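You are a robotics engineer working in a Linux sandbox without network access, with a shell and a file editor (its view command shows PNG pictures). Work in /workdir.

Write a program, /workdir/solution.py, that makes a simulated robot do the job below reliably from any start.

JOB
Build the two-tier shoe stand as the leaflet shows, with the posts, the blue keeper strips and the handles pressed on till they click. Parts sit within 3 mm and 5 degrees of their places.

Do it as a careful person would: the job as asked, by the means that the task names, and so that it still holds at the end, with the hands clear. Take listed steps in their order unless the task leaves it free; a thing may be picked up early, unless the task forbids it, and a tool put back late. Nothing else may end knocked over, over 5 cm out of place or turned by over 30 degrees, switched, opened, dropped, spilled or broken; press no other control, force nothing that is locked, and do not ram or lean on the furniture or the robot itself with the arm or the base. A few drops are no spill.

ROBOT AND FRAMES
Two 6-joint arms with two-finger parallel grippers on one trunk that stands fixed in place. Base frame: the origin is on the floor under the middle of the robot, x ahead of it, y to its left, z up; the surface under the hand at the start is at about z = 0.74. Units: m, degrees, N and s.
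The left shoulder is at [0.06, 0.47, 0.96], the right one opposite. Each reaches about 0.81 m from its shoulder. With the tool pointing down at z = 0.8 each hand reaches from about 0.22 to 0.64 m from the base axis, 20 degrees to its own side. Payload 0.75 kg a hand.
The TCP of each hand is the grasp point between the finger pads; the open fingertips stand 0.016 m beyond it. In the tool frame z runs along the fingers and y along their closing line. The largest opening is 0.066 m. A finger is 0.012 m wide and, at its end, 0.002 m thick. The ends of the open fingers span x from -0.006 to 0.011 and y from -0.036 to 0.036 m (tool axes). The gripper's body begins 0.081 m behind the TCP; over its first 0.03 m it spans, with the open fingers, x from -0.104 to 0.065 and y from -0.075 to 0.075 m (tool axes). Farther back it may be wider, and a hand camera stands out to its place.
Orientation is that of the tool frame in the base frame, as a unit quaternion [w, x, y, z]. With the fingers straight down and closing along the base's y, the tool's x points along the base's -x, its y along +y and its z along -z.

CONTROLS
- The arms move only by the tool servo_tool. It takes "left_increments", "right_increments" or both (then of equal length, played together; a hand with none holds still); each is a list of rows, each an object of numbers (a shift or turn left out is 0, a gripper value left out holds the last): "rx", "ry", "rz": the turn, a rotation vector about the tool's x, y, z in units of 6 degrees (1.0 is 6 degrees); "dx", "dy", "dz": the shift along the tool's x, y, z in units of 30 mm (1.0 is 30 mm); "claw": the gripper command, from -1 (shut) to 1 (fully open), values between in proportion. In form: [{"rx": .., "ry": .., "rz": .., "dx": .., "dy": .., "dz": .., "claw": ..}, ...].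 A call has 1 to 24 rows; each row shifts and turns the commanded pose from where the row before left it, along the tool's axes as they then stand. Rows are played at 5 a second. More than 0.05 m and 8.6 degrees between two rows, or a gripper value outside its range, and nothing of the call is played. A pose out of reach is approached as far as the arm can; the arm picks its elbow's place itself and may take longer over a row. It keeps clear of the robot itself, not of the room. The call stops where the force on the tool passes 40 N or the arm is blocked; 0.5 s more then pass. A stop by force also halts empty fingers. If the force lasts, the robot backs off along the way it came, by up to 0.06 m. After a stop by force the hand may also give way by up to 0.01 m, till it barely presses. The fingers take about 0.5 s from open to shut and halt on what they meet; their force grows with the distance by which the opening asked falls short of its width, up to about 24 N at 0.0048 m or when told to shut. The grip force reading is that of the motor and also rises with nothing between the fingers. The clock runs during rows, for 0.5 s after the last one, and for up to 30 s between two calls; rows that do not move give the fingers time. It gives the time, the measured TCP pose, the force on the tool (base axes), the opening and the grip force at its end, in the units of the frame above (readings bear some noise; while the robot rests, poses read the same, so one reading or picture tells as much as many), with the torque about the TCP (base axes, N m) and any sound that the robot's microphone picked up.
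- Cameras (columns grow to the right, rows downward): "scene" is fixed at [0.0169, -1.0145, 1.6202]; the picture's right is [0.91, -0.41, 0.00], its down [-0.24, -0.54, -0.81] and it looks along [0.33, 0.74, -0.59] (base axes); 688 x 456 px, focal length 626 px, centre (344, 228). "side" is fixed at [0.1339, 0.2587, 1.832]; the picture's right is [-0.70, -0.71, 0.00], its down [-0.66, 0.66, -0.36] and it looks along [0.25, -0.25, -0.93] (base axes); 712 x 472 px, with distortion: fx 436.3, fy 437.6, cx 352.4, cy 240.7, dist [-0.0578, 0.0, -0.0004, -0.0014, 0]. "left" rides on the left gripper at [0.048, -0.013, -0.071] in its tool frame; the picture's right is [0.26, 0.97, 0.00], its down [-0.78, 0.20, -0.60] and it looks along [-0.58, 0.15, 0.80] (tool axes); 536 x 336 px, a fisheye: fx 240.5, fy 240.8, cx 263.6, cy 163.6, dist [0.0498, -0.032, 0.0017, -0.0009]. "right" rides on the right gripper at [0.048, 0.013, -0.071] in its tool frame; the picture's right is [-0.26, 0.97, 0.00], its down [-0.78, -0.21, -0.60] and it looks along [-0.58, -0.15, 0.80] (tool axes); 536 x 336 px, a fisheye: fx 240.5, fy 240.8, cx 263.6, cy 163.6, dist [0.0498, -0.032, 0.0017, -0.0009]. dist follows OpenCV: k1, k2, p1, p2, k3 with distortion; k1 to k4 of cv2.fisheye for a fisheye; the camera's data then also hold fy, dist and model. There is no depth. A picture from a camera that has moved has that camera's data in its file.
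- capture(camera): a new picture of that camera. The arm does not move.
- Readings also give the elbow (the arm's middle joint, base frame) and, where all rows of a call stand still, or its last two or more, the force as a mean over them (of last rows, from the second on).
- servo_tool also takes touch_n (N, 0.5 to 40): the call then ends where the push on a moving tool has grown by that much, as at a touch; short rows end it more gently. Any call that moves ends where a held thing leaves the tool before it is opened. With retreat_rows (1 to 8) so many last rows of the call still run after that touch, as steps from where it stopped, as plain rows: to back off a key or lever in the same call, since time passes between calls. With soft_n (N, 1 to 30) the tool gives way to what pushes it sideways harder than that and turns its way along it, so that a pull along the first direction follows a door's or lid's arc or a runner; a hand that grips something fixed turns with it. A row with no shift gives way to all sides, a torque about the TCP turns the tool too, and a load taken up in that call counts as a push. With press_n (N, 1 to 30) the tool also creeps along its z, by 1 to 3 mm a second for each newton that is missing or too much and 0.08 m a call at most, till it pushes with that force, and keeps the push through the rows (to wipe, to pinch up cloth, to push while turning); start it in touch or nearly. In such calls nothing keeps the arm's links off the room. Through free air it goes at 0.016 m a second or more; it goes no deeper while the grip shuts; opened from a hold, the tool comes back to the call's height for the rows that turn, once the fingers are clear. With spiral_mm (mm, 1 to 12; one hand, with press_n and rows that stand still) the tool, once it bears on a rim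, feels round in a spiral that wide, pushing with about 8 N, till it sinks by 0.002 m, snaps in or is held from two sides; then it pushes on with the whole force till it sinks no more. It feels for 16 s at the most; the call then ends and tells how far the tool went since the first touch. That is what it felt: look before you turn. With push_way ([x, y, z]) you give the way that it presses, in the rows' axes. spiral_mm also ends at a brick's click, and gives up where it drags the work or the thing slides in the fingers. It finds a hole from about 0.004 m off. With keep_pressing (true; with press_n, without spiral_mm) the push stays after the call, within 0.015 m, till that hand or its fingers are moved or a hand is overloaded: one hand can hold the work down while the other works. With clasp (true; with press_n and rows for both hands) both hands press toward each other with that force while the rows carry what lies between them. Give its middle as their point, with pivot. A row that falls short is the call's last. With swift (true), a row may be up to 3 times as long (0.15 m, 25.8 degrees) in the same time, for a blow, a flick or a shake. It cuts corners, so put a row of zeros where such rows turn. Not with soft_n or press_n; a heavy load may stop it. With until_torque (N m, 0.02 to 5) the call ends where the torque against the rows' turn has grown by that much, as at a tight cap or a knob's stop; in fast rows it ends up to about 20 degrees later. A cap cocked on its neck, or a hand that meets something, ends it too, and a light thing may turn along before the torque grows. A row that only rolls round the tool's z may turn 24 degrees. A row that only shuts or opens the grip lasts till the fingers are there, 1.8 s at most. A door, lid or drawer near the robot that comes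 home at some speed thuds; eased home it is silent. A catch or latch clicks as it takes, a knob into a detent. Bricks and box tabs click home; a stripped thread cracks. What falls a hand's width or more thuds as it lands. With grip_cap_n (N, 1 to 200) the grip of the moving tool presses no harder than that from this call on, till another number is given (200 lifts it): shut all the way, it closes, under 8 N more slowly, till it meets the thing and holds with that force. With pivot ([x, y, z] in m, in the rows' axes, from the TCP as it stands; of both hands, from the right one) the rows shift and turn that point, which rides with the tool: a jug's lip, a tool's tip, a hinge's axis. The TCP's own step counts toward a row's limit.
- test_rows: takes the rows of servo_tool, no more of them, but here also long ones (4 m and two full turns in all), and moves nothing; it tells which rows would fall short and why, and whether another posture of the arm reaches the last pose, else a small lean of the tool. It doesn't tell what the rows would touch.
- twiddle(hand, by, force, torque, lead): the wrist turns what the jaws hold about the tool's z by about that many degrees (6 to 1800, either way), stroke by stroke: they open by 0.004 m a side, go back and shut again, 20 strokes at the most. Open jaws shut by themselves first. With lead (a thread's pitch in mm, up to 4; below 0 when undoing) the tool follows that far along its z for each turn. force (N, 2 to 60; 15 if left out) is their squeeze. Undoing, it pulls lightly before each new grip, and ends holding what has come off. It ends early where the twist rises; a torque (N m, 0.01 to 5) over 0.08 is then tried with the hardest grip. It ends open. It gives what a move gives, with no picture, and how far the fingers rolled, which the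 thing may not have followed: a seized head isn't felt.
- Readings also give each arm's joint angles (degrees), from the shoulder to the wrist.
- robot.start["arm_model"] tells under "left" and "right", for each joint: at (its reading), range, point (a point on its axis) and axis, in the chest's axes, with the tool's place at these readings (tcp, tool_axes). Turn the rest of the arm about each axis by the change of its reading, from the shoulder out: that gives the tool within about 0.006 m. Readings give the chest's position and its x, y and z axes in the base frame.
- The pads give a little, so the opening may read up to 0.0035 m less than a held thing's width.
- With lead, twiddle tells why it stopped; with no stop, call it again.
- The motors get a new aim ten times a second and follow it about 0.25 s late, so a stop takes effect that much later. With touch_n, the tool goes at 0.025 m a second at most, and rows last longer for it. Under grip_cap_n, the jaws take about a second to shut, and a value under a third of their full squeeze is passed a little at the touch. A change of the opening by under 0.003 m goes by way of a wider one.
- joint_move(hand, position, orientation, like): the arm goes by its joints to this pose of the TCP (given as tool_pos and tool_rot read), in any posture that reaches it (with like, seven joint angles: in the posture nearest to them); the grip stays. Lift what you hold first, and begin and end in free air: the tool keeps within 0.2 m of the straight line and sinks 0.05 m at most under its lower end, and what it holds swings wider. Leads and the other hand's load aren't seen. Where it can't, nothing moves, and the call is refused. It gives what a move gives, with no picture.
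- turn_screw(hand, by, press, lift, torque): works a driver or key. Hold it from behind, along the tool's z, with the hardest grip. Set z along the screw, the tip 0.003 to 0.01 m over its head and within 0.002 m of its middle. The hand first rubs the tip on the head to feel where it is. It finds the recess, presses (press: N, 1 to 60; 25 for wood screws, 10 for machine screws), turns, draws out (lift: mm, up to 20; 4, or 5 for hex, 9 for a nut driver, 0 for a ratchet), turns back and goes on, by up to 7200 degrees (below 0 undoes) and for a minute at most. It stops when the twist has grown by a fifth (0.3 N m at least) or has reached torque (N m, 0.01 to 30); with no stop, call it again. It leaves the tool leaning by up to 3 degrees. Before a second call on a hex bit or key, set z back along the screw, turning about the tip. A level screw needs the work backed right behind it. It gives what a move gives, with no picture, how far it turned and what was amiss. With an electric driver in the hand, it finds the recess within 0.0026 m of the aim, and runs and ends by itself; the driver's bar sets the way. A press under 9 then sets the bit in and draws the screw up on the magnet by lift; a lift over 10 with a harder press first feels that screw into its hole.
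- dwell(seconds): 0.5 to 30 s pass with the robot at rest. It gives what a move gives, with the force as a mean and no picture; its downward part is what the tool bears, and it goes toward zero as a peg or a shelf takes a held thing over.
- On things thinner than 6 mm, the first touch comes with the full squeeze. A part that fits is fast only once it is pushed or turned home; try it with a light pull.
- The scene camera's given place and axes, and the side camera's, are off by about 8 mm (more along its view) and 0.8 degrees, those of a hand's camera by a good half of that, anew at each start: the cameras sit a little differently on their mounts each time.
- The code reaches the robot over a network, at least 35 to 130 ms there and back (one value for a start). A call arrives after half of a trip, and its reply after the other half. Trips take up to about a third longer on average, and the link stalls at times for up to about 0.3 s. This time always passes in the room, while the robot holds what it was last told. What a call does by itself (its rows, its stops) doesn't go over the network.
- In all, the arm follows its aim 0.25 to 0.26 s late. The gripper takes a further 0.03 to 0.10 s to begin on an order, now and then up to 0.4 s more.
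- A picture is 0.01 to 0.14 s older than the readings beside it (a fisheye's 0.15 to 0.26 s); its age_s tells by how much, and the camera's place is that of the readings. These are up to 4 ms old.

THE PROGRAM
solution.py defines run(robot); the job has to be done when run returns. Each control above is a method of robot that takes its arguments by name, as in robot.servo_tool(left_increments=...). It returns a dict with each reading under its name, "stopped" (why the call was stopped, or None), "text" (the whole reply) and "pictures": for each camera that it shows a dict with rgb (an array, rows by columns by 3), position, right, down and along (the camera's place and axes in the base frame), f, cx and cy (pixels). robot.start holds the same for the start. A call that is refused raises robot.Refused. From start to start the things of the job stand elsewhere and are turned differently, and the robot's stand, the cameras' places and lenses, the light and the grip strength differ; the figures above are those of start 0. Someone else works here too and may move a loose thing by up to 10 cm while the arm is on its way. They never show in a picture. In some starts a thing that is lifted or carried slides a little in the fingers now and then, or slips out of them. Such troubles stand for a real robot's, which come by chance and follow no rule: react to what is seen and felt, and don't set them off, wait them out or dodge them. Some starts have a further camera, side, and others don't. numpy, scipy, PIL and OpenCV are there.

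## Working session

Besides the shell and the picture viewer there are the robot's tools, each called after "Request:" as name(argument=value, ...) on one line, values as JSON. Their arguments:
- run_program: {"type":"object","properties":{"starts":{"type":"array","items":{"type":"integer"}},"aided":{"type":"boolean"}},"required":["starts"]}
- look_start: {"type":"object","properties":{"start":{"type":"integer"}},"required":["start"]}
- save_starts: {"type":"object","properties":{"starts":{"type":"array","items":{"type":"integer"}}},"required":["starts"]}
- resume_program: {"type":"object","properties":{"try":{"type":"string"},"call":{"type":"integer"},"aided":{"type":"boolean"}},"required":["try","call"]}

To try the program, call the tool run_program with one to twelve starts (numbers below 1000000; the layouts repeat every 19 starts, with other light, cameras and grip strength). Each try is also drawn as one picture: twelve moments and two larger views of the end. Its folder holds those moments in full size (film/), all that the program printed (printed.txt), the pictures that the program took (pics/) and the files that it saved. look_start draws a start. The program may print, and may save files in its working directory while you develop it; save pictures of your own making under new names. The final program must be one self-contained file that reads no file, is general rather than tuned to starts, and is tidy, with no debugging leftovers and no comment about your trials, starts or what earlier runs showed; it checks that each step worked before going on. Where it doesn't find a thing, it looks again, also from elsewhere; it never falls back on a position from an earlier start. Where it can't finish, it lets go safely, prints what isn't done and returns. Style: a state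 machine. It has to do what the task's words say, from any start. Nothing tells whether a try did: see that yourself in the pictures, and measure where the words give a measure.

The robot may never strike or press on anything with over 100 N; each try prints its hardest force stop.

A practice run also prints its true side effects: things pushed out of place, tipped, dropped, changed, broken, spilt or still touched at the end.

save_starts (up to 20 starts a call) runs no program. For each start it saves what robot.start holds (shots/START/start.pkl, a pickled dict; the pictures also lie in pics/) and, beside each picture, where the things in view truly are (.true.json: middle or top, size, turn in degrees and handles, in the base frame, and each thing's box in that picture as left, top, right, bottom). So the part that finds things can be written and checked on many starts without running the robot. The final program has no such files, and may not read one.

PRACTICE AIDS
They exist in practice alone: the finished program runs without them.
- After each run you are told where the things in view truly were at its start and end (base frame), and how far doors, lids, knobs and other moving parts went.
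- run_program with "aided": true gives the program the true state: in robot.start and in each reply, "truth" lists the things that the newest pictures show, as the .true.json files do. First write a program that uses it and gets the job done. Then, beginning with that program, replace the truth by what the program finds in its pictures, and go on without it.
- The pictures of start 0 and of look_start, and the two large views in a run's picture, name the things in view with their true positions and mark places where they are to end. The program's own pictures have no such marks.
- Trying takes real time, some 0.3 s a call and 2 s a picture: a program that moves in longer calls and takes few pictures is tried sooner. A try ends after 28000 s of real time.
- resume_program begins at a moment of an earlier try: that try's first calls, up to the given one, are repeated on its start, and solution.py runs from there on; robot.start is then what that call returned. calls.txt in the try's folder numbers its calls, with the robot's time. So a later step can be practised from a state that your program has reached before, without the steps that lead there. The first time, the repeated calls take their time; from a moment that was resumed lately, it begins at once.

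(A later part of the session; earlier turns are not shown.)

```bash
cd /workdir; cat src/c_vision.py src/d_kin.py
```

```text
# -------------------------------------------------------------------- vision

BLUENESS = {"wood": -0.5, "table": 0.0, "steel": 0.14, "grey": 0.26, "blue": 0.8}
COLOURS = list(BLUENESS)
HALO = 0.2  # pixels by which blur may widen or narrow a whole contour


class Part:
    """A thing of known shape at an estimated pose T."""

    def __init__(self, shape, T):
        self.shape, self.T = shape, T


def ramp(value, start, end):
    return np.clip((value - start) / (end - start), 0, 1)


def sample(image, pixels, outside=0.0):
    """Bilinear samples of an image at an array of (column, row) places."""
    flat = np.asarray(pixels, np.float32).reshape(-1, 2)
    padded = np.zeros((len(flat) // 1024 + 1, 1024, 2), np.float32)
    padded.reshape(-1, 2)[:len(flat)] = flat
    values = cv2.remap(image, padded, None, cv2.INTER_LINEAR, borderValue=(outside,) * 3)
    return values.reshape(-1, *image.shape[2:])[:len(flat)].reshape(pixels.shape[:-1] + image.shape[2:])


class View:
    """A picture with its lens, its estimated camera pose T and its colour maps."""

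    def __init__(self, picture, table_colour=None, joints=None):
        self.joints = joints
        self.focal = np.array([picture["f"], picture["fy"]])
        self.centre = np.array([picture["cx"], picture["cy"]])
        self.dist = np.array(picture["dist"])
        axes = np.array([picture["right"], picture["down"], picture["along"]]).T
        self.T = pose(picture["position"], Rotation.from_matrix(axes).as_matrix())
        self.raw = np.asarray(picture["rgb"], np.float32)
        self.balance(self._commonest_colour() if table_colour is None else table_colour)

    def balance(self, table_colour):
        """Scales the colours so that the table is white, and makes the maps."""
        rgb = self.raw / np.float32(table_colour)
        pixels = cv2.blur(rgb, (5, 5))[::4, ::4].reshape(-1, 3)
        white = pixels[(np.ptp(pixels, axis=1) < 0.04) & (pixels[:, 1] > 0.55), 1]
        self.table_colour = table_colour
        self.rgb = rgb / np.float32(np.percentile(white, 60) if len(white) > 200 else 1)
        soft = cv2.GaussianBlur(self.rgb, (0, 0), 0.8) + 0.02
        self.light = soft.mean(2)
        self.blueness = np.log(2 * soft[..., 2] / (soft[..., 0] + soft[..., 1]))
        self.redness = np.log(soft[..., 0] / soft[..., 1])
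        self.black = self._black_things()
        self.usable = 1 - cv2.dilate(self.black, np.ones((3, 3), np.uint8)).astype(np.float32)

    def _commonest_colour(self):
        """The colour of the work table: the least blue of the large pale areas."""
        pixels = cv2.blur(self.raw, (5, 5))[::4, ::4].reshape(-1, 3) + 1
        blueness = np.log(2 * pixels[:, 2] / (pixels[:, 0] + pixels[:, 1]))
        pale = (abs(np.log(pixels[:, 0] / pixels[:, 1])) < 0.22) & (abs(blueness) < 0.3)
        pale &= pixels[:, 1] > 0.6 * np.percentile(pixels[:, 1], 90)
        grid = np.arange(-0.3, 0.3, 0.005)
        counts = (abs(blueness[pale] - grid[:, None]) < 0.015).sum(1)
        first = np.argmax(counts > 0.3 * counts.max())
        peak = grid[first + np.argmax(counts[first:first + 7])]
        return np.median(pixels[pale & (abs(blueness - peak) < 0.02)], axis=0)

    def _black_things(self):
        """Mask of the grippers and the lens's rim."""
        dark = (self.light < 0.2) | ((self.light < 0.36) & (self.blueness < 0.23) & (self.blueness > -0.2))
        dark = cv2.morphologyEx(dark.astype(np.uint8), cv2.MORPH_OPEN, np.ones((3, 3), np.uint8))
        _, labels, stats, _ = cv2.connectedComponentsWithStats(dark)
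        large = stats[:, cv2.CC_STAT_AREA] > 600
        large[0] = False
        return cv2.morphologyEx(large[labels].astype(np.uint8), cv2.MORPH_CLOSE, np.ones((5, 5), np.uint8))

    def likeness(self, colour):
        """How much each pixel looks like a material, from 0 to 1."""
        b, r = self.blueness, self.redness
        if colour == "blue":
            return ramp(b, 0.38, 0.52)
        if colour == "wood":
            return ramp(b, -0.15, -0.28) * ramp(r, 0.5, 0.35)
        if colour == "steel":
            return ramp(b - r, 0.08, 0.17) * ramp(b, 0.25, 0.2) * ramp(r + 0.4 * b, -0.005, -0.025)
        return ramp(b, 0.12, 0.19) * ramp(b, 0.55, 0.42) * ramp(self.light, 1.1, 0.9)

    def project(self, points, T=None):
        T = self.T if T is None else T
        local = (points - T[:3, 3]) @ T[:3, :3]
        radius = np.maximum(norm(local[..., :2]), 1e-9)
        angle = np.minimum(np.arctan2(radius, local[..., 2]), 1.45)
        k, s = self.dist, angle * angle
        scale = angle * (1 + s * (k[0] + s * (k[1] + s * (k[2] + s * k[3])))) / radius
        return local[..., :2] * scale[..., None] * self.focal + self.centre

    def cover(self, parts):
        """Mask of the pixels that the parts fill."""
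        mask = np.zeros(self.light.shape, np.uint8)
        for part in parts:
            points = apply(part.T, part.shape.skin)
            radii = self.focal[0] * 3 * MM / np.maximum(norm(points - self.T[:3, 3]), 0.02)
            for pixel, radius in zip(self.project(points).round().astype(int).tolist(), radii):
                cv2.circle(mask, pixel, int(radius + 0.5), 1, -1)
        return cv2.morphologyEx(mask, cv2.MORPH_CLOSE, np.ones((9, 9), np.uint8))

    def first_hits(self, points, parts):
        """Along the sight lines to the points: distance and colour of the first part met."""
        eye = self.T[:3, 3]
        rays = unit(points - eye)
        depth, colour = np.full(len(rays), np.inf), np.full(len(rays), COLOURS.index("table"))
        for part in parts:
            hit = part.shape.depth(apply(inverse(part.T), eye), rays @ part.T[:3, :3])
            colour[hit < depth] = COLOURS.index(part.shape.colour)
            depth = np.minimum(depth, hit)
        return depth, colour


class Edges:
    """The edges of one part that one view should show, and where the picture has them."""

    def __init__(self, view, part, scene):
        self.view, self.part = view, part
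        eye = view.T[:3, 3]
        point, tangent, out, kind = part.shape.outline(apply(inverse(part.T), eye))
        keep = sample(view.usable, view.project(apply(part.T, point))) > 0.5
        point, tangent, out, kind = point[keep], tangent[keep], out[keep], kind[keep]
        beside = apply(part.T, point + out * 0.5 * MM)
        depth, behind = view.first_hits(beside, scene)
        keep = depth > norm(beside - eye) - 1 * MM
        self.point, self.kind = point[keep], kind[keep]
        contrast = BLUENESS[part.shape.colour] - np.array(list(BLUENESS.values()))[behind[keep]]
        self.polarity = np.where(self.kind == CONTOUR, np.sign(contrast), 0)

        self.seen = view.project(apply(part.T, self.point))
        onward = view.project(apply(part.T, self.point + tangent[keep] * part.shape.step / 25)) - self.seen
        self.along, self.size = unit(onward), np.minimum(25 * norm(onward) / 1.5, 1)
        outward = view.project(apply(part.T, self.point + out[keep] * 0.1 * MM)) - self.seen
        across = self.along[:, ::-1] * (1, -1)
        self.across = across * np.where((across * outward).sum(1) < 0, -1, 1)[:, None]

    def search(self, reaches):
        """Looks across each edge point, up to its reach in pixels either way, for the step that belongs to it."""
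        view, here, along = self.view, self.seen, self.along
        self.reaches, reach = reaches, int(np.ceil(reaches.max()))
        offsets = np.arange(-reach - 3, reach + 4)
        line = here[:, None] + offsets[:, None] * self.across[:, None]
        rgb = sum(sample(view.rgb, line + k * along[:, None]) for k in (-1.2, 0, 1.2)) / 3
        clear = sample(view.usable, line) > 0.9
        clear = clear[:, :-6] & clear[:, 3:-3] & clear[:, 6:]
        own = BLUENESS[self.part.shape.colour]
        inside = sample(view.blueness, line - 0.5 * self.across[:, None])
        inside = np.where(abs(inside[:, :-6] - own) < abs(inside[:, 2:-4] - own), inside[:, :-6], inside[:, 2:-4])
        matches = abs(inside - own) < 0.03 + 0.35 * abs(own)
        if matches[:, reach].sum() > 10:
            own = np.median(inside[:, reach][matches[:, reach]])
        tinted = (self.polarity != 0)[:, None]
        tint = (rgb[..., 0] + rgb[..., 1]) / 2 - np.exp(-0.75 * own) * rgb[..., 2]
        signal = np.where(tinted, tint * self.polarity[:, None] / abs(1 - np.exp(-own)), 2 * rgb.mean(2))
        slope = (2 * (signal[:, 3:-1] - signal[:, 1:-3]) + signal[:, 4:] - signal[:, :-4]) / 3
        slope = np.where(tinted, slope, abs(slope))
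        left, middle, right = slope[:, :-2], slope[:, 1:-1], slope[:, 2:]
        valid = (middle >= left) & (middle > right) & (middle > 0.12) & clear
        stretch = offsets[3:-3] / reaches[:, None]
        valid &= np.where(tinted, matches, reaches[:, None] <= 4) & (abs(stretch) <= 1)
        score = np.where(valid, np.minimum(middle, 0.5) * np.exp(-0.9 * stretch ** 2), 0)
        rows, best = np.arange(len(here)), score.argmax(1)
        a, b, c = left[rows, best], middle[rows, best], right[rows, best]
        shift = best - reach + np.clip(0.5 * (c - a) / np.maximum(2 * b - a - c, 1e-6), -0.5, 0.5)
        self.found = score[rows, best] > 0
        self.expected = clear[:, reach] & tinted[:, 0]
        self.seen = here + shift[:, None] * self.across
        self.trust = self.found * np.minimum(b / 0.4, 1) ** 2 * np.where(tinted[:, 0] | (self.kind == HOLE), 1, 0.4)

    def misses(self):
        return ((self.view.project(apply(self.part.T, self.point)) - self.seen) * self.across).sum(1)

    def linearised(self):
        """The misses in pixels, and their derivatives by a nudge of the part and of the camera."""
        world = apply(self.part.T, self.point)
        pixels = self.view.project(world + np.vstack([0 * X, np.eye(3) * 1e-5])[:, None])
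        slope = ((pixels[1:] - pixels[0]) * self.across).sum(2).T / 1e-5
        by_part, by_view = (np.c_[slope, np.cross(world - body.T[:3, 3], slope)] for body in (self.part, self.view))
        return ((pixels[0] - self.seen) * self.across).sum(1), by_part, -by_view


class Prior:
    """The belief that a body keeps its present pose, in the room or on a carrier."""

    def __init__(self, body, millimetres, degrees, carrier=None, axes=None):
        self.body, self.carrier = body, carrier
        self.rest = body.T if carrier is None else inverse(carrier.T) @ body.T
        self.weight = np.diag(np.r_[np.ones(3) * millimetres * MM, np.ones(3) * degrees * DEG] ** -2)
        if axes is not None:
            change = np.kron(np.eye(2), axes[:3, :3].T) @ lever(axes[:3, 3] - body.T[:3, 3])
            self.weight = change.T @ self.weight @ change


def lever(arm):
    """Turns a nudge about one origin into the same motion about the origin moved by arm."""
    result = np.eye(6)
    result[:3, 3:] = -skew(arm)
    return result


class Fit:
    """Adjusts the poses that have priors until the parts' edges lie on those of the pictures."""

    def __init__(self, pairs, priors, scene=()):
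        self.bodies = list(dict.fromkeys(prior.body for prior in priors))
        self.priors, self.edges = priors, []
        scene = list(dict.fromkeys([part for _, part in pairs] + list(scene)))
        self._improve()
        doubt = self.covariance
        for narrowing in (2.5, 1.5, 0.8, 0.4, 0.2, 0.0):
            self.edges = [Edges(view, part, scene) for view, part in pairs]
            self.edges = [edges for edges in self.edges if len(edges.point)]
            for edges in self.edges:
                slopes = self._linearised(edges)[1]
                pixels = np.minimum(np.sqrt(((slopes @ doubt) * slopes).sum(1)), 14)
                edges.search(np.maximum(narrowing * pixels, 2))
            for width in (0.6, 0.35, 0.25):
                self._improve(width)
            if all(edges.reaches.max() < 2.5 for edges in self.edges):
                break

    def _slot(self, body):
        start = 6 * self.bodies.index(body)
        return slice(start, start + 6)

    def _linearised(self, edges):
        misses, by_part, by_view = edges.linearised()
        slopes = np.zeros((len(misses), 6 * len(self.bodies)))
        for body, slope in ((edges.part, by_part), (edges.view, by_view)):
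            if body in self.bodies:
                slopes[:, self._slot(body)] = slope
        return misses, slopes

    def _improve(self, width=1.0):
        size = 6 * len(self.bodies)
        normal, gradient = np.zeros((size, size)), np.zeros(size)
        for edges in self.edges:
            misses, slopes = self._linearised(edges)
            scale = width * edges.reaches
            weight = edges.trust / (1 + (misses / scale) ** 2) ** 2 / (1.5 * scale) ** 2
            halo = weight * (edges.polarity != 0)
            weighted = slopes.T * weight - np.outer(slopes.T @ halo, halo) / (halo.sum() + HALO ** -2)
            gradient += weighted @ misses
            normal += weighted @ slopes
        self.evidence = normal.copy()
        for prior in self.priors:
            slope = np.zeros((6, size))
            slope[:, self._slot(prior.body)] = np.eye(6)
            rest = prior.rest if prior.carrier is None else prior.carrier.T @ prior.rest
            if prior.carrier in self.bodies:
                slope[:, self._slot(prior.carrier)] = -lever(rest[:3, 3] - prior.carrier.T[:3, 3])
            normal += slope.T @ prior.weight @ slope
            gradient += slope.T @ prior.weight @ difference(prior.body.T, rest)
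        self.covariance = np.linalg.inv(normal)
        step = -self.covariance @ gradient
        for body in self.bodies:
            body.T = nudged(body.T, step[self._slot(body)])

    def support(self, part=None, view=None):
        """How many contour points the pictures confirm, and their share of those in sight."""
        good = total = 0
        for edges in self.edges:
            if part in (None, edges.part) and view in (None, edges.view):
                good += edges.size @ (edges.expected & edges.found & (abs(edges.misses()) < 1))
                total += edges.size @ edges.expected
        return int(good), float(good / max(total, 1))

    def in_sight(self, part):
        return sum(edges.size @ edges.expected for edges in self.edges if edges.part is part)

    def merit(self, part):
        """The strength of all the part's confirmed edges, less a fine for those that the pictures lack."""
        return sum(np.sum(np.sqrt(edges.trust) * (abs(edges.misses()) < 0.8) - 0.25)
                   for edges in self.edges if edges.part is part)

    def spread(self, body):
        return self.covariance[self._slot(body), self._slot(body)]


# ---------------------------------------------------------------- kinematics

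UPPER_ARM, FOREARM, HAND = 0.30585, 0.3, 0.1998
ELBOW_CRANK = 11.227 * DEG
JOINT_LOW = np.array([-110, -60, 31, -115, 15, -168]) * DEG
JOINT_HIGH = np.array([110, 67, 160, 115, 122, 168]) * DEG


def spin(axis, angles):
    """Rotations about one coordinate axis by an array of angles."""
    i, j = (axis + 1) % 3, (axis + 2) % 3
    rot = np.zeros(np.shape(angles) + (3, 3))
    rot[..., axis, axis] = 1
    rot[..., i, i] = rot[..., j, j] = np.cos(angles)
    rot[..., j, i] = np.sin(angles)
    rot[..., i, j] = -rot[..., j, i]
    return rot


def forward(shoulder, q):
    """Tool poses and elbow places for joint angles; all rolls count anticlockwise."""
    heading = spin(2, q[..., 0])
    elbow = shoulder + UPPER_ARM * (heading @ spin(1, q[..., 1] + ELBOW_CRANK))[..., 2]
    forearm = heading @ spin(1, q[..., 1] + q[..., 2])
    T = np.zeros(q.shape[:-1] + (4, 4))
    T[..., :3, :3] = forearm @ spin(2, q[..., 3]) @ spin(1, q[..., 4]) @ spin(2, q[..., 5])
    T[..., :3, 3] = elbow + FOREARM * forearm[..., 2] + HAND * T[..., :3, 2]
    T[..., 3, 3] = 1
    return T, elbow


def backward(shoulder, T):
    """Joint angles for tool poses; a pose out of reach gives a stretched arm."""
    wrist = T[..., :3, 3] - HAND * T[..., :3, 2] - shoulder
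    span = np.clip(norm(wrist), 0.05, UPPER_ARM + FOREARM - 1e-6)
    heading = np.arctan2(wrist[..., 1], wrist[..., 0])
    bend = np.arccos((span ** 2 - UPPER_ARM ** 2 - FOREARM ** 2) / (2 * UPPER_ARM * FOREARM))
    lean = np.arctan2(norm(wrist[..., :2]), wrist[..., 2])
    lean = lean - np.arccos((span ** 2 + UPPER_ARM ** 2 - FOREARM ** 2) / (2 * UPPER_ARM * span))
    rest = np.swapaxes(spin(2, heading) @ spin(1, lean + bend), -1, -2) @ T[..., :3, :3]
    return np.stack([heading, lean - ELBOW_CRANK, bend + ELBOW_CRANK,
                     np.arctan2(rest[..., 1, 2], rest[..., 0, 2]), np.arccos(np.clip(rest[..., 2, 2], -1, 1)),
                     np.arctan2(rest[..., 2, 1], -rest[..., 2, 0])], axis=-1)


def within_range(q):
    return ((q > JOINT_LOW) & (q < JOINT_HIGH)).all(-1)


def jacobian(q):
    """The tool's nudge for each radian of each joint."""
    T = forward(0 * X, q + np.vstack([np.zeros(6), np.eye(6) * 1e-6]))[0]
    rate = (T[1:] - T[0]) / 1e-6
    swirl = rate[:, :3, :3] @ T[0, :3, :3].T
    return np.c_[rate[:, :3, 3], swirl[:, 2, 1], swirl[:, 0, 2], swirl[:, 1, 0]].T


def tool_axes(heading, lean, roll=0.0):
    """The tool pointing down, leant out toward a heading and rolled about itself."""
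    return spin(2, heading) @ spin(1, np.pi - lean) @ spin(2, roll)


class ArmModel:
    """Where an arm's tool and camera truly are, given the errors of its joints, its foot and its camera's mount."""

    SPREAD = np.repeat([2 * DEG, 2 * DEG, 3 * MM, 0.6 * DEG, 5 * MM, 0.3 * DEG], 3)

    def __init__(self, shoulder, stated_mount, errors=np.zeros(18)):
        self.shoulder, self.stated_mount = shoulder, stated_mount
        self.offsets = errors[:6]
        self.foot = self.calibrated_foot = nudged(pose(shoulder), errors[6:12])
        self.mount = nudged(stated_mount, errors[12:])

    def with_errors(self, errors):
        return ArmModel(self.shoulder, self.stated_mount, errors)

    def tool(self, q):
        return self.foot @ forward(0 * X, q + self.offsets)[0]

    def camera(self, q):
        return self.tool(q) @ self.mount

    def joints(self, T):
        return backward(0 * X, inverse(self.foot) @ T) - self.offsets
```

```bash
cd /workdir; cat src/e_calib.py src/f_find.py; cat dev/mock.py dev/trace.py dev/tail.py dev/tr.sh dev/env.py; cat /tmp/tp.py
```

```text
# --------------------------------------------------------------- calibration

FINGER_EDGES = MM * np.array([[(13.7, 43.9, -8), (8.9, 34.45, 14.5)], [(6.5, 33.13, 15.6), (-1, 33.13, 15.6)],
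                              [(-1.3, 33.05, 14), (-14.6, 36.5, -25)]])


class Sightings:
    """What one hand camera has shown of its own open fingers and of the base frame."""

    def __init__(self, model, views):
        self.model, self.lens = model, views[0]
        light = np.median([view.rgb.mean(2) for view in views], axis=0)
        dark = (cv2.resize(light, None, fx=4, fy=4, interpolation=cv2.INTER_CUBIC) < 0.5).astype(np.uint8)
        outside, inside = (cv2.distanceTransform(mask, cv2.DIST_L2, 5) for mask in (1 - dark, dark))
        self.finger_distance = cv2.GaussianBlur((outside - inside).astype(float), (0, 0), 2.8) / 4
        edge = np.vstack([spaced(a, b, 2 * MM) for a, b in FINGER_EDGES])
        self.finger_points = np.vstack([edge, edge * (1, -1, 1)])
        self.joints, self.cameras, self.weights = np.zeros((0, 6)), np.zeros((0, 4, 4)), np.zeros((0, 6, 6))

    def add(self, view, evidence):
        spread = np.linalg.inv(evidence + np.eye(6)) + np.diag(np.repeat([0.3 * MM, 0.06 * DEG], 3) ** 2)
        self.joints = np.vstack([self.joints, [view.joints]])
        self.cameras = np.vstack([self.cameras, [view.T]])
        self.weights = np.vstack([self.weights, [np.linalg.cholesky(np.linalg.inv(spread)).T]])

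    def finger_misses(self, mount):
        pixels = self.lens.project(self.finger_points, mount) * 4 + 1.5
        return map_coordinates(self.finger_distance, pixels.T[::-1], order=1, mode="nearest")

    def rough_errors(self):
        """Errors that shift the camera to where the fingers look about right."""
        shifts = np.array(list(itertools.product(np.arange(-15, 16, 2.5) * MM, repeat=3)))
        costs = [np.minimum(abs(self.finger_misses(shifted(self.model.stated_mount, s))), 8).sum() for s in shifts]
        return np.r_[np.zeros(12), shifts[np.argmin(costs)], 0 * X]

    def misses(self, errors, correction):
        """Groups of weighted misses: one for each finger point and one for each view."""
        model = self.model.with_errors(errors)
        steps = difference(correction @ self.cameras, model.camera(self.joints))
        return [self.finger_misses(model.mount)[:, None] / 0.7, np.einsum("nij,nj->ni", self.weights, steps)]


def calibrated(all_sightings, frame):
    """The arm models and the frame pose that agree best with the sightings."""
    def unpacked(x):
        return x[3:].reshape(-1, 18) * ArmModel.SPREAD, frame @ flat_pose(*x[:3] * 0.01, z=0)

    def groups(x):
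        errors, moved = unpacked(x)
        return [g for seen, e in zip(all_sightings, errors) for g in seen.misses(e, moved @ inverse(frame))]

    def flat(x):
        return np.concatenate([(g * w).ravel() for g, w in zip(groups(x), weights)] + [x[3:]])

    x = np.concatenate([0 * X] + [seen.rough_errors() / ArmModel.SPREAD for seen in all_sightings])
    for width in (300, 30, 10, 4, 4, 4):
        weights = [(1 + (norm(g)[:, None] / width) ** 2) ** -0.5 for g in groups(x)]
        misses = flat(x)
        slopes = np.array([flat(x + step) - misses for step in np.eye(len(x)) * 1e-4]).T / 1e-4
        x = x - np.linalg.lstsq(slopes, misses, rcond=None)[0]
    errors, moved = unpacked(x)
    return [seen.model.with_errors(e) for seen, e in zip(all_sightings, errors)], moved


# ------------------------------------------------------------- finding parts

CELL = 4 * MM
TABLE_GRID = np.stack(np.meshgrid(np.arange(0.16, 0.92, CELL), np.arange(-0.7, 0.8, CELL), TABLE), axis=-1)[:, :, 0]


def rolled(degrees, axis=X, about=0 * X, height=None):
    """A turn about a point given in mm, which then lies at that height."""
    T = pose(mm(*about), turn(axis * degrees * DEG)) @ pose(-mm(*about))
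    return T if height is None else shifted(T, mm(0, 0, height) - mm(*about))


# The ways in which each part may rest, the usual one first: its pose, and the levels (mm) at which to look for it.
RESTS = {
    FRAME: [(pose(), (17,))],
    STRIP: [(pose(), (6,)), (rolled(90, X, (0, 0, 6), 12), (6, 20))],
    BAR: [(pose(), (8,))],
    HANDLE: [(pose(), (12, 55, 85)), (rolled(90, X, (0, 0, 45), 10), (10,))],
    POST: [(pose(mm(0, 0, 6)), (55, 85, 120, 165)), (rolled(90, Y, (0, 0, 90), 9), (9,))],
    ROD: [(pose(mm(0, 0, 17)), (17,)), (pose(mm(0, 0, 5)), (5,))],
}

# Poses of a part that give nearly the same outline.
LOOK_ALIKES = {
    BAR: [rolled(yaw, Z) @ rolled(roll, X, (0, 0, 13)) for roll in (0, 90, 180, 270) for yaw in (0, 180)],
    POST: [pose(), rolled(180, X, (0, 0, 90))],
}


def best_views(views, part, count):
    points = apply(part.T, part.shape.hull)
    sizes = [np.mean(sample(view.usable, view.project(points)) / norm(points - view.T[:3, 3]) ** 2) for view in views]
    return [views[k] for k in np.argsort(sizes)[::-1][:count] if sizes[k] > 0]


def overlaps(part, others):
    points = apply(part.T, part.shape.hull)
    return any(np.mean(cKDTree(apply(other.T, other.shape.skin)).query(points)[0] < 5 * MM) > 0.3 for other in others)


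class Survey:
    """Maps of the table, level by level, that tell where all views see a part's colour."""

    def __init__(self, views, known=()):
        self.views, self.known, self.maps = views, list(known), {}
        self.unexplained = [view.usable * (1 - view.cover(known)) for view in views]

    def level(self, colour, height):
        key = colour, round(height / MM)
        if key not in self.maps:
            votes, voters = 0.1, 0.2
            for view, mask in zip(self.views, self.unexplained):
                pixels = view.project(TABLE_GRID + Z * height)
                votes = votes + sample(view.likeness(colour) * mask, pixels)
                voters = voters + sample(mask, pixels)
            self.maps[key] = np.float32(votes / voters) ** 2
        return self.maps[key]

    def matches(self, shape, rest, heights, count):
        """The best scores and poses for a shape that rests in that way."""
        half = int(norm(apply(rest, shape.hull)[:, :2]).max() / CELL) + 5
        side = np.arange(-2 * half, 2 * half + 1) * CELL / 2
        plane = np.stack(np.meshgrid(side, side, 0.0), axis=-1).reshape(-1, 3)
        cuts = np.float32([shape.contains(apply(inverse(rest), plane + Z * h)).reshape(len(side), -1) for h in heights])
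        rims = np.float32([cv2.dilate(cut, np.ones((11, 11))) - cv2.dilate(cut, np.ones((3, 3))) for cut in cuts])
        kernels = [4 * cv2.GaussianBlur(kernel, (3, 3), 0) for kernel in cuts / cuts.sum() - rims / rims.sum()]
        yaws = np.arange(0, 2 * np.pi, 1.6 / (half - 4))
        best, best_yaw = np.full(TABLE_GRID.shape[:2], -1.0), np.zeros(TABLE_GRID.shape[:2])
        for yaw in yaws:
            warp = cv2.getRotationMatrix2D((2 * half, 2 * half), -yaw / DEG, 1)
            score = sum(cv2.filter2D(self.level(shape.colour, h), -1, cv2.warpAffine(k, warp, k.shape)[::2, ::2],
                                     borderType=cv2.BORDER_CONSTANT) for h, k in zip(heights, kernels))
            best_yaw[score > best] = yaw
            best = np.maximum(best, score)
        peaks = np.argwhere((best == cv2.dilate(best, np.ones((9, 9)))) & (best > 0.15))
        peaks = sorted(map(tuple, peaks), key=lambda cell: -best[cell])[:count]
        return [(best[cell], flat_pose(*TABLE_GRID[cell][:2], best_yaw[cell]) @ rest) for cell in peaks]

    def confirmed(self, shape, T, tilt):
        """The part, fitted to the pictures' edges near that pose, or None if they don't show it."""
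        views, fits = best_views(self.views, Part(shape, T), 5), {}
        cameras = [view.T for view in views]
        for twin in LOOK_ALIKES.get(shape, [pose()]):
            part = Part(shape, T @ twin)
            middle = pose(apply(part.T, shape.hull).mean(0), turn(Z * yaw_of(T)))
            priors = [Prior(part, (10 if shape is ROD else 3, 2.5, tilt), (tilt, tilt, 1.5), axes=middle)]
            fit = Fit([(view, part) for view in views], priors + [Prior(view, 0.5, 0.08) for view in views], self.known)
            fits[part] = fit.merit(part), *fit.support(part)
            for view, camera in zip(views, cameras):
                view.T = camera
        part = max(fits, key=fits.get)
        trace("candidate", shape.name, np.round(part.T[:3, 3] / MM), sorted(np.round(list(fits.values()), 2).tolist())[::-1][:2])
        return part if fits[part][1] > 60 and fits[part][2] > 0.4 else None

    def find(self, shape, count, rests, tilt=0.5):
        """Up to count parts of a shape that are not known yet."""
        found = []
        matches = [match for rest, heights in rests for match in self.matches(shape, rest, mm(*heights), 4 * count + 4)]
        for _, T in sorted(matches, key=lambda match: -match[0]):
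            if len(found) < count and not overlaps(Part(shape, T), self.known):
                trace("score", round(_, 2))
                part = self.confirmed(shape, T, tilt)
                if part and not overlaps(part, self.known):
                    found.append(part)
                    self.known.append(part)
        return found


def frame_fit(view, frame, millimetres, degrees):
    """Fits a camera's pose to the frame; None if the picture doesn't confirm it."""
    fit = Fit([(view, frame)], [Prior(view, millimetres, degrees)])
    count, share = fit.support()
    return fit if count > 150 and share > 0.62 else None


def calibrate(models, all_views):
    """Finds the base frame in both arms' views; gives the corrected arm models and the frame, or None."""
    frame = Part(FRAME, pose())
    models, _ = calibrated([Sightings(model, views) for model, views in zip(models, all_views)], frame.T)
    all_sightings = [Sightings(model, views) for model, views in zip(models, all_views)]
    for seen, views in zip(all_sightings, all_views):
        finds = []
        for view in views:
            view.T = seen.model.camera(view.joints)
            for _, T in Survey([view]).matches(FRAME, pose(), mm(17), 1):
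                T = T if T[0, 0] > 0 else T @ rolled(180, Z)
                fit = frame_fit(view, Part(FRAME, T), 8, 1.5)
                finds += [(np.prod(fit.support()), view, T, fit)] if fit else []
            if len(finds) == 3:
                break
        if not finds:
            return None
        _, view, T, fit = max(finds, key=lambda find: find[0])
        if seen is all_sightings[0]:
            frame.T = T
        view.T = frame.T @ inverse(T) @ view.T
        seen.add(view, fit.evidence)
    for millimetres, degrees in ((8, 1.5), (5, 0.7)):
        models, frame.T = calibrated(all_sightings, frame.T)
        all_sightings = [Sightings(model, views) for model, views in zip(models, all_views)]
        for seen, views in zip(all_sightings, all_views):
            for view in views:
                view.T = seen.model.camera(view.joints)
                fit = frame_fit(view, frame, millimetres, degrees)
                if fit:
                    seen.add(view, fit.evidence)
    trace("sightings", [len(seen.joints) for seen in all_sightings])
    if min(len(seen.joints) for seen in all_sightings) < 4:
        return None
    models, frame.T = calibrated(all_sightings, frame.T)
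    return models, frame

"""Kinematic dry run with perfect vision: python3 dev/mock.py world..."""
import sys,pickle,glob,os,time,io
for f in sorted(glob.glob('/workdir/src/*.py')): exec(compile(open(f).read(),f,'exec'))
os.chdir('/tmp');exec(open('/workdir/dev/trace.py').read())
_,SN=pickle.load(open('/workdir/runs/008_start22/log.pkl','rb'))
class R:
    Refused=KeyError
    def __init__(s,st):
        s.start=pickle.load(open(f'/workdir/shots/{st}/start.pkl','rb'));s.rd=dict(s.start);s.T={};s.n=0;s.calls=0
        for sd in ('left','right'): s.T[sd]=pose(s.rd[sd+'_tool_pos'],Rotation.from_quat(np.roll(s.rd[sd+'_tool_rot'],-1)).as_matrix())
    def rep(s):
        s.calls+=1
        for sd,sg in (('left',1),('right',-1)):
            T=s.T[sd];q=backward(np.array([.06,.47*sg,.96]),T)
            if (q<JOINT_LOW-6*DEG).any() or (q>JOINT_HIGH+6*DEG).any(): print('range',sd,np.round(q/DEG))
            s.rd.update({sd+'_tool_pos':T[:3,3].tolist(),sd+'_tool_rot':np.roll(Rotation.from_matrix(T[:3,:3]).as_quat(),1).tolist(),sd+'_joint angles':np.insert(q/DEG*np.where([1,0,0,1,0,1],-sg,1),2,0).tolist()})
        return {**s.rd,'stopped':None,'text':'heard: snap'}
    def servo_tool(s,**k):
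        for sd in s.T:
            for r in k.get(sd+'_increments',[]):
                d=np.array([r.get('d'+c,0) for c in 'xyz'])*.03;w=np.array([r.get('r'+c,0) for c in 'xyz'])*6*DEG
                assert norm(d)<.05 and norm(w)<8.6*DEG;s.T[sd]=s.T[sd]@pose(d,turn(w));s.n+=1
                if 'claw' in r: s.rd[sd+'_grip_width']=(r['claw']+1)/2*OPEN or WIDTH[0]
        return s.rep()
    def joint_move(s,hand,position,orientation):
        s.T[hand]=pose(position,Rotation.from_quat(np.roll(orientation,-1)).as_matrix());return s.rep()
    def dwell(s,seconds): return s.rep()
    def capture(s,camera): return s.start
def joint_lag(q,way): return np.zeros(6)
WIDTH=[0];_take=Job.take
def take(self,stage): WIDTH[0]=self.handling.widths[stage.grasp];_take(self,stage);WIDTH[0]=0
Job.take=take
class F:
    def support(s,*a): return 999,1.
Job.observe=lambda *a,**k:F()
def survey(self):
    SH={s.name:s for s in RESTS};self.parts=[Part(SH[n],T) for n,T in WORLD];self.frame=self.slots[0].part=[p for p in self.parts if p.shape is FRAME][0];self.site=self.frame.T
    for a in self.arms:
        a.learn_camera([View(n[2]) for n in SN if n[0]==a.side]);a.sweep([a.posture(*SURVEY_POSES[-1])])
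    return self.choose
Job.survey=survey
Job.look_again=lambda s:s.finish
for st in sys.argv[1:]:
    WORLD=pickle.load(open(f'/workdir/dev/world{st}.pkl','rb'))[1];t0=time.time()
    r=R(0);run(r);print(st,'rows',r.n,'calls',r.calls,'cpu %.0f'%(time.time()-t0),flush=True)


# ======== development tracing
_TR = open('trace.txt', 'w'); _OBS = [0]
def _overlay(view, edges):
    im = cv2.resize(np.clip(view.rgb * 210, 0, 255).astype(np.uint8), None, fx=2, fy=2, interpolation=cv2.INTER_CUBIC)
    for e in edges:
        if e.view is not view: continue
        P = (view.project(apply(e.part.T, e.point)) + .5) * 2 - .5
        for p, f, m, pol in zip(P, e.found, e.misses(), e.polarity):
            c = ((0, 255, 0) if pol else (0, 255, 255)) if f and abs(m) < 1 else ((255, 0, 0) if pol else (255, 150, 0))
            cv2.circle(im, (int(round(p[0] * 16)), int(round(p[1] * 16))), 10, c, -1, cv2.LINE_AA, 4)
    return im
def trace(*a):
    px = globals().get('PROXY')
    t = next((l[2]['time_s'] for l in px.log[::-1] if 'time_s' in l[2]), 0) if px else 0
    if a[0] == 'observed':
        fit, views = a[1:]; _OBS[0] += 1
        cv2.imwrite('o%03d.jpg' % _OBS[0], np.hstack([_overlay(v, fit.edges) for v in views])[..., ::-1], [cv2.IMWRITE_JPEG_QUALITY, 80])
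        a = ('obs', _OBS[0], *['%s %s' % (b.shape.name.split()[-1], ','.join('%d:%.2f' % fit.support(b, v) for v in views)) for b in fit.bodies if isinstance(b, Part)])
        a += tuple('| %s %s' % ('view' if isinstance(p.body, View) else p.body.shape.name.split()[-1], ' '.join('%.1f' % x for x in difference(p.body.T, p.rest if p.carrier is None else p.carrier.T @ p.rest) / np.repeat([MM, DEG], 3))) for p in fit.priors)
    if a[0] == 'stages':
        h = JOB.handling
        a = ('stages', *['%s(%.0f,%.0f l%.0f%s)' % (s.arm.side[0], *apply(h.grasps[s.grasp], (PAD_X, 0, .007))[::2] / MM, np.degrees(np.arccos(-s.T[2, 2])), 'v' if s.T[2, 0] < 0 else '^') for s in a[1]])
    if a[0] == 'STATE' and px and JOB.frame:
        NOTES.append((len(px.log), a[1], _snapshot(JOB)))
    print('%4d %4.0f' % (len(px.log) - 1 if px else 0, t), *a, file=_TR, flush=True)
def _snapshot(j):
    ix = lambda p: j.parts.index(p) if p in j.parts else None
    return dict(parts=[(p.shape.name, p.T.copy()) for p in j.parts], site=j.site, slots=[(s.name, ix(s.part)) for s in j.slots], part=ix(j.part), slot=j.slot and j.slot.name,
        stages=[(s.arm.side, s.T, s.grasp) for s in j.stages or []],
        arms=[dict(model={k: v.copy() for k, v in vars(a.model).items()}, aim=a.aim.copy(), way=a.way.copy(), opening=a.opening, colour=a.table_colour, load=ix(a.load), grasp=a.grasp) for a in j.arms])
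_job_init = Job.__init__
def _init(self, robot):
    global JOB
    JOB = self; _job_init(self, robot)
Job.__init__ = _init


# ======== development harness (not part of the final program)
import pickle as _pk, signal as _sg, time as _tm, traceback as _tb
_real_run = run
NOTES = []
class _Proxy:
    def __init__(s, r):
        s._r = r; s.start = r.start; s.Refused = r.Refused; s.t0 = _tm.time()
        s.log = [('start', {}, s._strip(r.start), 0)]
    def _strip(s, rep):
        rep = dict(rep)
        if rep.get('pictures'): rep['pictures'] = {c: {k: v for k, v in p.items() if k != 'rgb'} for c, p in rep['pictures'].items()}
        return rep
    def __getattr__(s, name):
        f = getattr(s._r, name)
        def call(**kw):
            try: rep = f(**kw)
            except s.Refused as e:
                s.log.append((name, kw, {'refused': str(e)}, _tm.time() - s.t0)); raise
            s.log.append((name, kw, s._strip(rep), _tm.time() - s.t0))
            return rep
        return call
class _Watchdog(BaseException): pass
def _bark(*a): raise _Watchdog()
def run(robot):
    global PROXY
    PROXY = p = _Proxy(robot)
    _sg.signal(_sg.SIGALRM, _bark); _sg.alarm(globals().get('LIMIT', 900))
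    try: _real_run(p)
    except _Watchdog: print('WATCHDOG', _tb.format_exc()[-500:])
    except Exception: print('CRASH', _tb.format_exc()[-900:])
    finally:
        _sg.alarm(0); _pk.dump((p.log, NOTES), open('log.pkl', 'wb')); print('real %.0f s, cpu %.0f s' % (_tm.time() - p.t0, _tm.process_time()))
# usage: tr.sh run [from call] [to call]
awk -v a=${2:-36} -v b=${3:-99999} '$1>=a && $1<=b' /workdir/runs/$1/trace.txt | grep -vE "route|candidate|score|sightings|plan cost|STATE (choose|pick|carry|align|insert)" | sed 's/  */ /g; s/\[ /[/g; s/ \]/]/g' | if [ -z "$V" ]; then sed "s/ | .*//"; else cat; fi | cut -c1-${4:-230}
import sys,pickle,time,json,glob,os
sys.path.insert(0,'/workdir/dev')
from mont import mont
from plot import plot
CENTRE_SHIFT=0
for f in sorted(glob.glob('/workdir/src/*.py'))+['/workdir/dev/pshapes.py']: exec(compile(open(f).read(),f,'exec'))
np.set_printoptions(linewidth=200,suppress=True,precision=3)
def overlay(view,edges,scale=2):
    im=cv2.resize(np.clip(view.raw*1.3,0,255).astype(np.uint8),None,fx=scale,fy=scale,interpolation=cv2.INTER_CUBIC)
    for e in edges:
        if e.view is not view: continue
        P=(view.project(apply(e.part.T,e.point))+.5)*scale-.5;m=e.misses()
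        for p,f,mm,pol in zip(P,e.found,m,e.polarity):
            c=((0,255,0) if pol else (0,255,255)) if f and abs(mm)<1 else ((255,0,0) if pol else (255,150,0))
            cv2.circle(im,(int(round(p[0]*16)),int(round(p[1]*16))),12,c,-1,cv2.LINE_AA,4)
    return im
def Q(r,side):
    sg=1 if side=='right' else -1;sh=np.array([.06,-.47*sg,.96])
    q=np.array(r[side+'_joint angles'])[[0,1,3,4,5,6]]*[sg,1,1,sg,1,sg]*DEG
    w,x,y,z=r[side+'_tool_rot'];T=pose(r[side+'_tool_pos'],Rotation.from_quat([x,y,z,w]).as_matrix())
    J=jacobian(q);d=difference(T,forward(sh,q)[0]);W=np.array([1/1e-4]*3+[1/(.05*DEG)]*3)
    return q+np.linalg.lstsq(np.vstack([J*W[:,None],np.eye(6)/(.04*DEG)]),np.r_[d*W,np.zeros(6)],rcond=None)[0]
def truth(st): return json.load(open(f'/workdir/shots/{st%19}/pics/000_scene.true.json'))['things']
def trace(*a): print(*a)
exec(open('/workdir/dev/env.py').read())
class FA(Arm):
    def __init__(s,side):
        s.side=side;s.sign=1 if side=='left' else -1;s.shoulder=np.array([.06,.47*s.sign,.96]);s.model=ArmModel(s.shoulder,pose());s.opening=OPEN
arms=[FA('left'),FA('right')]
def trace(*a): global LAST;LAST=a
for st in map(int,sys.argv[2:]):
    ms,ps=pickle.load(open(f'/workdir/dev/world{st}.pkl','rb'))
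    SH={s.name:s for s in RESTS};parts=[Part(SH[n],T) for n,T in ps];frame=[p for p in parts if p.shape is FRAME][0]
    slots=leaflet_slots();slots[0].part=frame;print(st,frame.T[:2,3],[(np.round((inverse(frame.T)@p.T)[:2,3]/MM).tolist(),round(yaw_of(p.T)/DEG)) for p in parts if p.shape in (BAR,HANDLE)])
    for slot in slots[1:]:
        t0=time.time();room=Room(parts,frame.T);h=HANDLING[slot.shape]
        loose=[p for p in parts if p.shape is slot.shape and all(s.part is not p for s in slots)];seat=slot.seat(frame);pl=None
        if re.search(sys.argv[1],slot.name):
            beg={a:picking_stages(a,room,loose,frame) for a in arms}
            pl=plan_transfer(arms,room,slot.shape,beg,seat)
            def d(s):
                G=h.grasps[s.grasp];c=apply(G,(PAD_X,0,.007))/MM
                return f"{s.arm.side[0]}({c[0]:.0f},{c[2]:.0f} {np.degrees(np.arcsin(G[0,2])):.0f}/{np.degrees(np.arccos(-s.T[2,2])):.0f}{'v' if s.T[2,0]<0 else '^'})"
            print(f'  {slot.name:26s}',LAST[1],' '.join(map(d,pl)) if pl else None,'%.1fs'%(time.time()-t0))
            if not pl:
                print('   picks',[d(s[0]) for a in arms for c,s in beg[a] if c<NEVER][:12]);print('   ends',[d(s[0]) for a in arms for (c,s),f in zip(cheapest_stages(a,room,h,[seat],h.travel+HOVER),h.fitting_costs) if c+f<NEVER][:12])
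                print('   meet',np.isfinite(Meeting(arms,room,slot.shape).table).sum())
        p=min(loose,key=lambda p:norm(p.T[:3,3]-(pl[0].T@inverse(h.grasps[pl[0].grasp]))[:3,3])) if pl else loose[0]
        p.T=seat;slot.part=p
```

View /workdir/start0/pics/000_side.png

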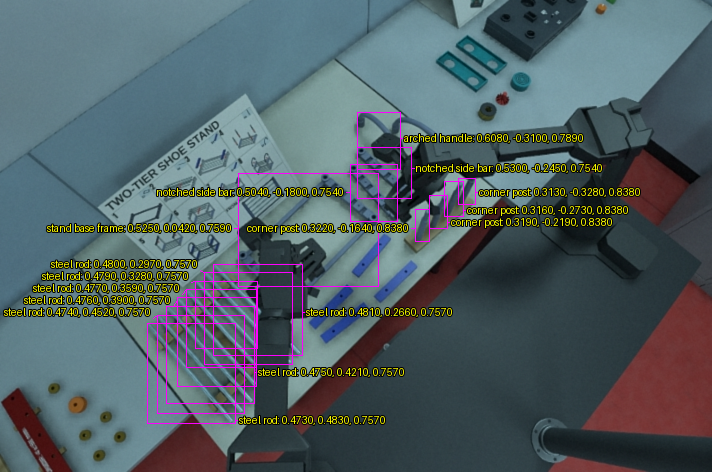

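```bash
cd /workdir; export OMP_NUM_THREADS=1 OPENBLAS_NUM_THREADS=1; (python3 /tmp/tp.py "side bar|handle" 48 23 45 & python3 /tmp/tp.py "side bar|handle" 42 52 > /tmp/o2; wait; cat /tmp/o2); cat dev/layouts.py | cut -c1-600
```

```text
48 [0.626 0.106] [([23.0, -357.0], -170), ([76.0, -431.0], -171), ([36.0, -289.0], -180), ([35.0, -210.0], 178)]
  left side bar              10.13 r(70,14 -30/30v) r(70,14 -30/30v) l(-1,14 45/45^) l(-1,14 45/45^) 1.8s
  right side bar             inf None 0.0s
   picks []
   ends ['l(71,14 -60/60^)', 'l(71,14 -60/60v)', 'r(37,14 -60/60^)', 'r(37,14 -60/60v)', 'r(71,14 -45/45^)', 'r(71,14 -45/45v)', 'r(71,14 -60/60^)', 'r(71,14 -60/60v)']
   meet 4688
  left handle                8.18 r(73,64 -30/30v) r(73,64 -30/30v) l(1,91 45/45^) l(1,91 45/45^) 2.7s
  right handle               2.72 r(1,91 30/48^) r(1,91 30/48^) 0.1s
23 [0.51  0.176] [([8.0, -394.0], 178), ([18.0, -466.0], -178), ([37.0, -236.0], 163), ([-34.0, -330.0], -177)]
  left side bar              10.5 r(71,14 -45/45v) r(71,14 -45/45v) l(-0,14 30/30^) l(-0,14 30/30^) 3.2s
  right side bar             inf None 0.1s
   picks []
   ends ['l(1,14 -45/45^)', 'l(37,14 -30/30^)', 'l(37,14 -45/45^)', 'l(37,14 -45/45v)', 'l(37,14 -60/60^)', 'l(37,14 -60/60v)', 'l(70,14 -30/30^)', 'l(70,14 -30/30v)', 'l(71,14 -45/45^)', 'l(71,14 -45/45v)', 'l(71,14 -60/60^)', 'l(71,14 -60/60v)']
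   meet 5013
  left handle                7.51 r(73,64 -15/15^) r(73,64 -15/15^) l(1,91 45/45v) l(1,91 45/45v) 4.5s
  right handle               2.74 r(1,91 60/60v) r(1,91 60/60v) 0.1s
45 [0.538 0.105] [([-59.0, -343.0], -4), ([-7.0, -449.0], -1), ([-29.0, -223.0], 167), ([-44.0, -295.0], 179)]
  left side bar              20.82 r(0,14 0/0^) r(0,14 0/45^) l(-69,11 30/52v) l(-69,11 30/30v) r(69,11 -30/30v) r(69,11 -30/52v) l(-0,14 15/47v) l(-0,14 15/15v) 2.7s
  right side bar             inf None 0.0s
   picks []
   ends ['r(0,14 -30/30^)', 'r(1,14 -45/45^)', 'r(37,14 -30/30^)', 'r(37,14 -30/30v)', 'r(37,14 -45/45^)', 'r(37,14 -45/45v)', 'r(37,14 -60/60^)', 'r(37,14 -60/60v)', 'r(70,14 -15/15^)', 'r(70,14 -15/15v)', 'r(70,14 -30/30^)', 'r(70,14 -30/30v)']
   meet 5400
  left handle                7.54 r(73,64 -15/15^) r(73,64 -15/15^) l(1,91 45/45v) l(1,91 45/45v) 3.7s
  right handle               1.32 r(1,91 45/45^) r(1,91 45/45^) 0.1s
42 [0.51  0.176] [([8.0, -394.0], 178), ([18.0, -466.0], -178), ([37.0, -236.0], 164), ([-34.0, -329.0], -177)]
  left side bar              10.5 r(71,14 -45/45v) r(71,14 -45/45v) l(-0,14 30/30^) l(-0,14 30/30^) 3.9s
  right side bar             inf None 0.0s
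   picks []
   ends ['l(1,14 -45/45^)', 'l(37,14 -30/30^)', 'l(37,14 -45/45^)', 'l(37,14 -45/45v)', 'l(37,14 -60/60^)', 'l(37,14 -60/60v)', 'l(70,14 -30/30^)', 'l(70,14 -30/30v)', 'l(71,14 -45/45^)', 'l(71,14 -45/45v)', 'l(71,14 -60/60^)', 'l(71,14 -60/60v)']
   meet 5013
  left handle                7.51 r(73,64 -15/15^) r(73,64 -15/15^) l(1,91 45/45v) l(1,91 45/45v) 5.2s
  right handle               2.74 r(1,91 60/60v) r(1,91 60/60v) 0.1s
52 [ 0.505 -0.019] [([-3.0, -345.0], -7), ([-36.0, -425.0], 4), ([14.0, -208.0], -178), ([-41.0, -276.0], -173)]
  left side bar              10.79 r(70,14 -15/15^) r(70,14 -15/15^) l(-1,14 45/45^) l(-1,14 45/45^) 3.8s
  right side bar             inf None 0.1s
   picks []
   ends ['r(-70,14 -15/15^)', 'r(-70,14 -30/30^)', 'r(-70,14 -30/30v)', 'r(-69,14 -45/45v)', 'r(-36,14 -15/15^)', 'r(-36,14 -15/15v)', 'r(-36,14 -30/30^)', 'r(-36,14 -30/30v)', 'r(0,14 0/0^)', 'r(0,14 0/0^)', 'r(0,14 -15/15^)', 'r(0,14 -15/15v)']
   meet 4643
  left handle                7.94 r(73,64 -15/15^) r(73,64 -15/15^) l(1,91 45/45v) l(1,91 45/45v) 4.0s
  right handle               0.07 r(0,91 15/15^) r(0,91 15/15^) 0.2s
import json
print('LAYOUTS=',[[t for t in json.load(open(f'/workdir/shots/{s}/pics/000_scene.true.json'))['things'] if 'frame' in t['name']][0]['centre'][:2] for s in range(19)])
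```

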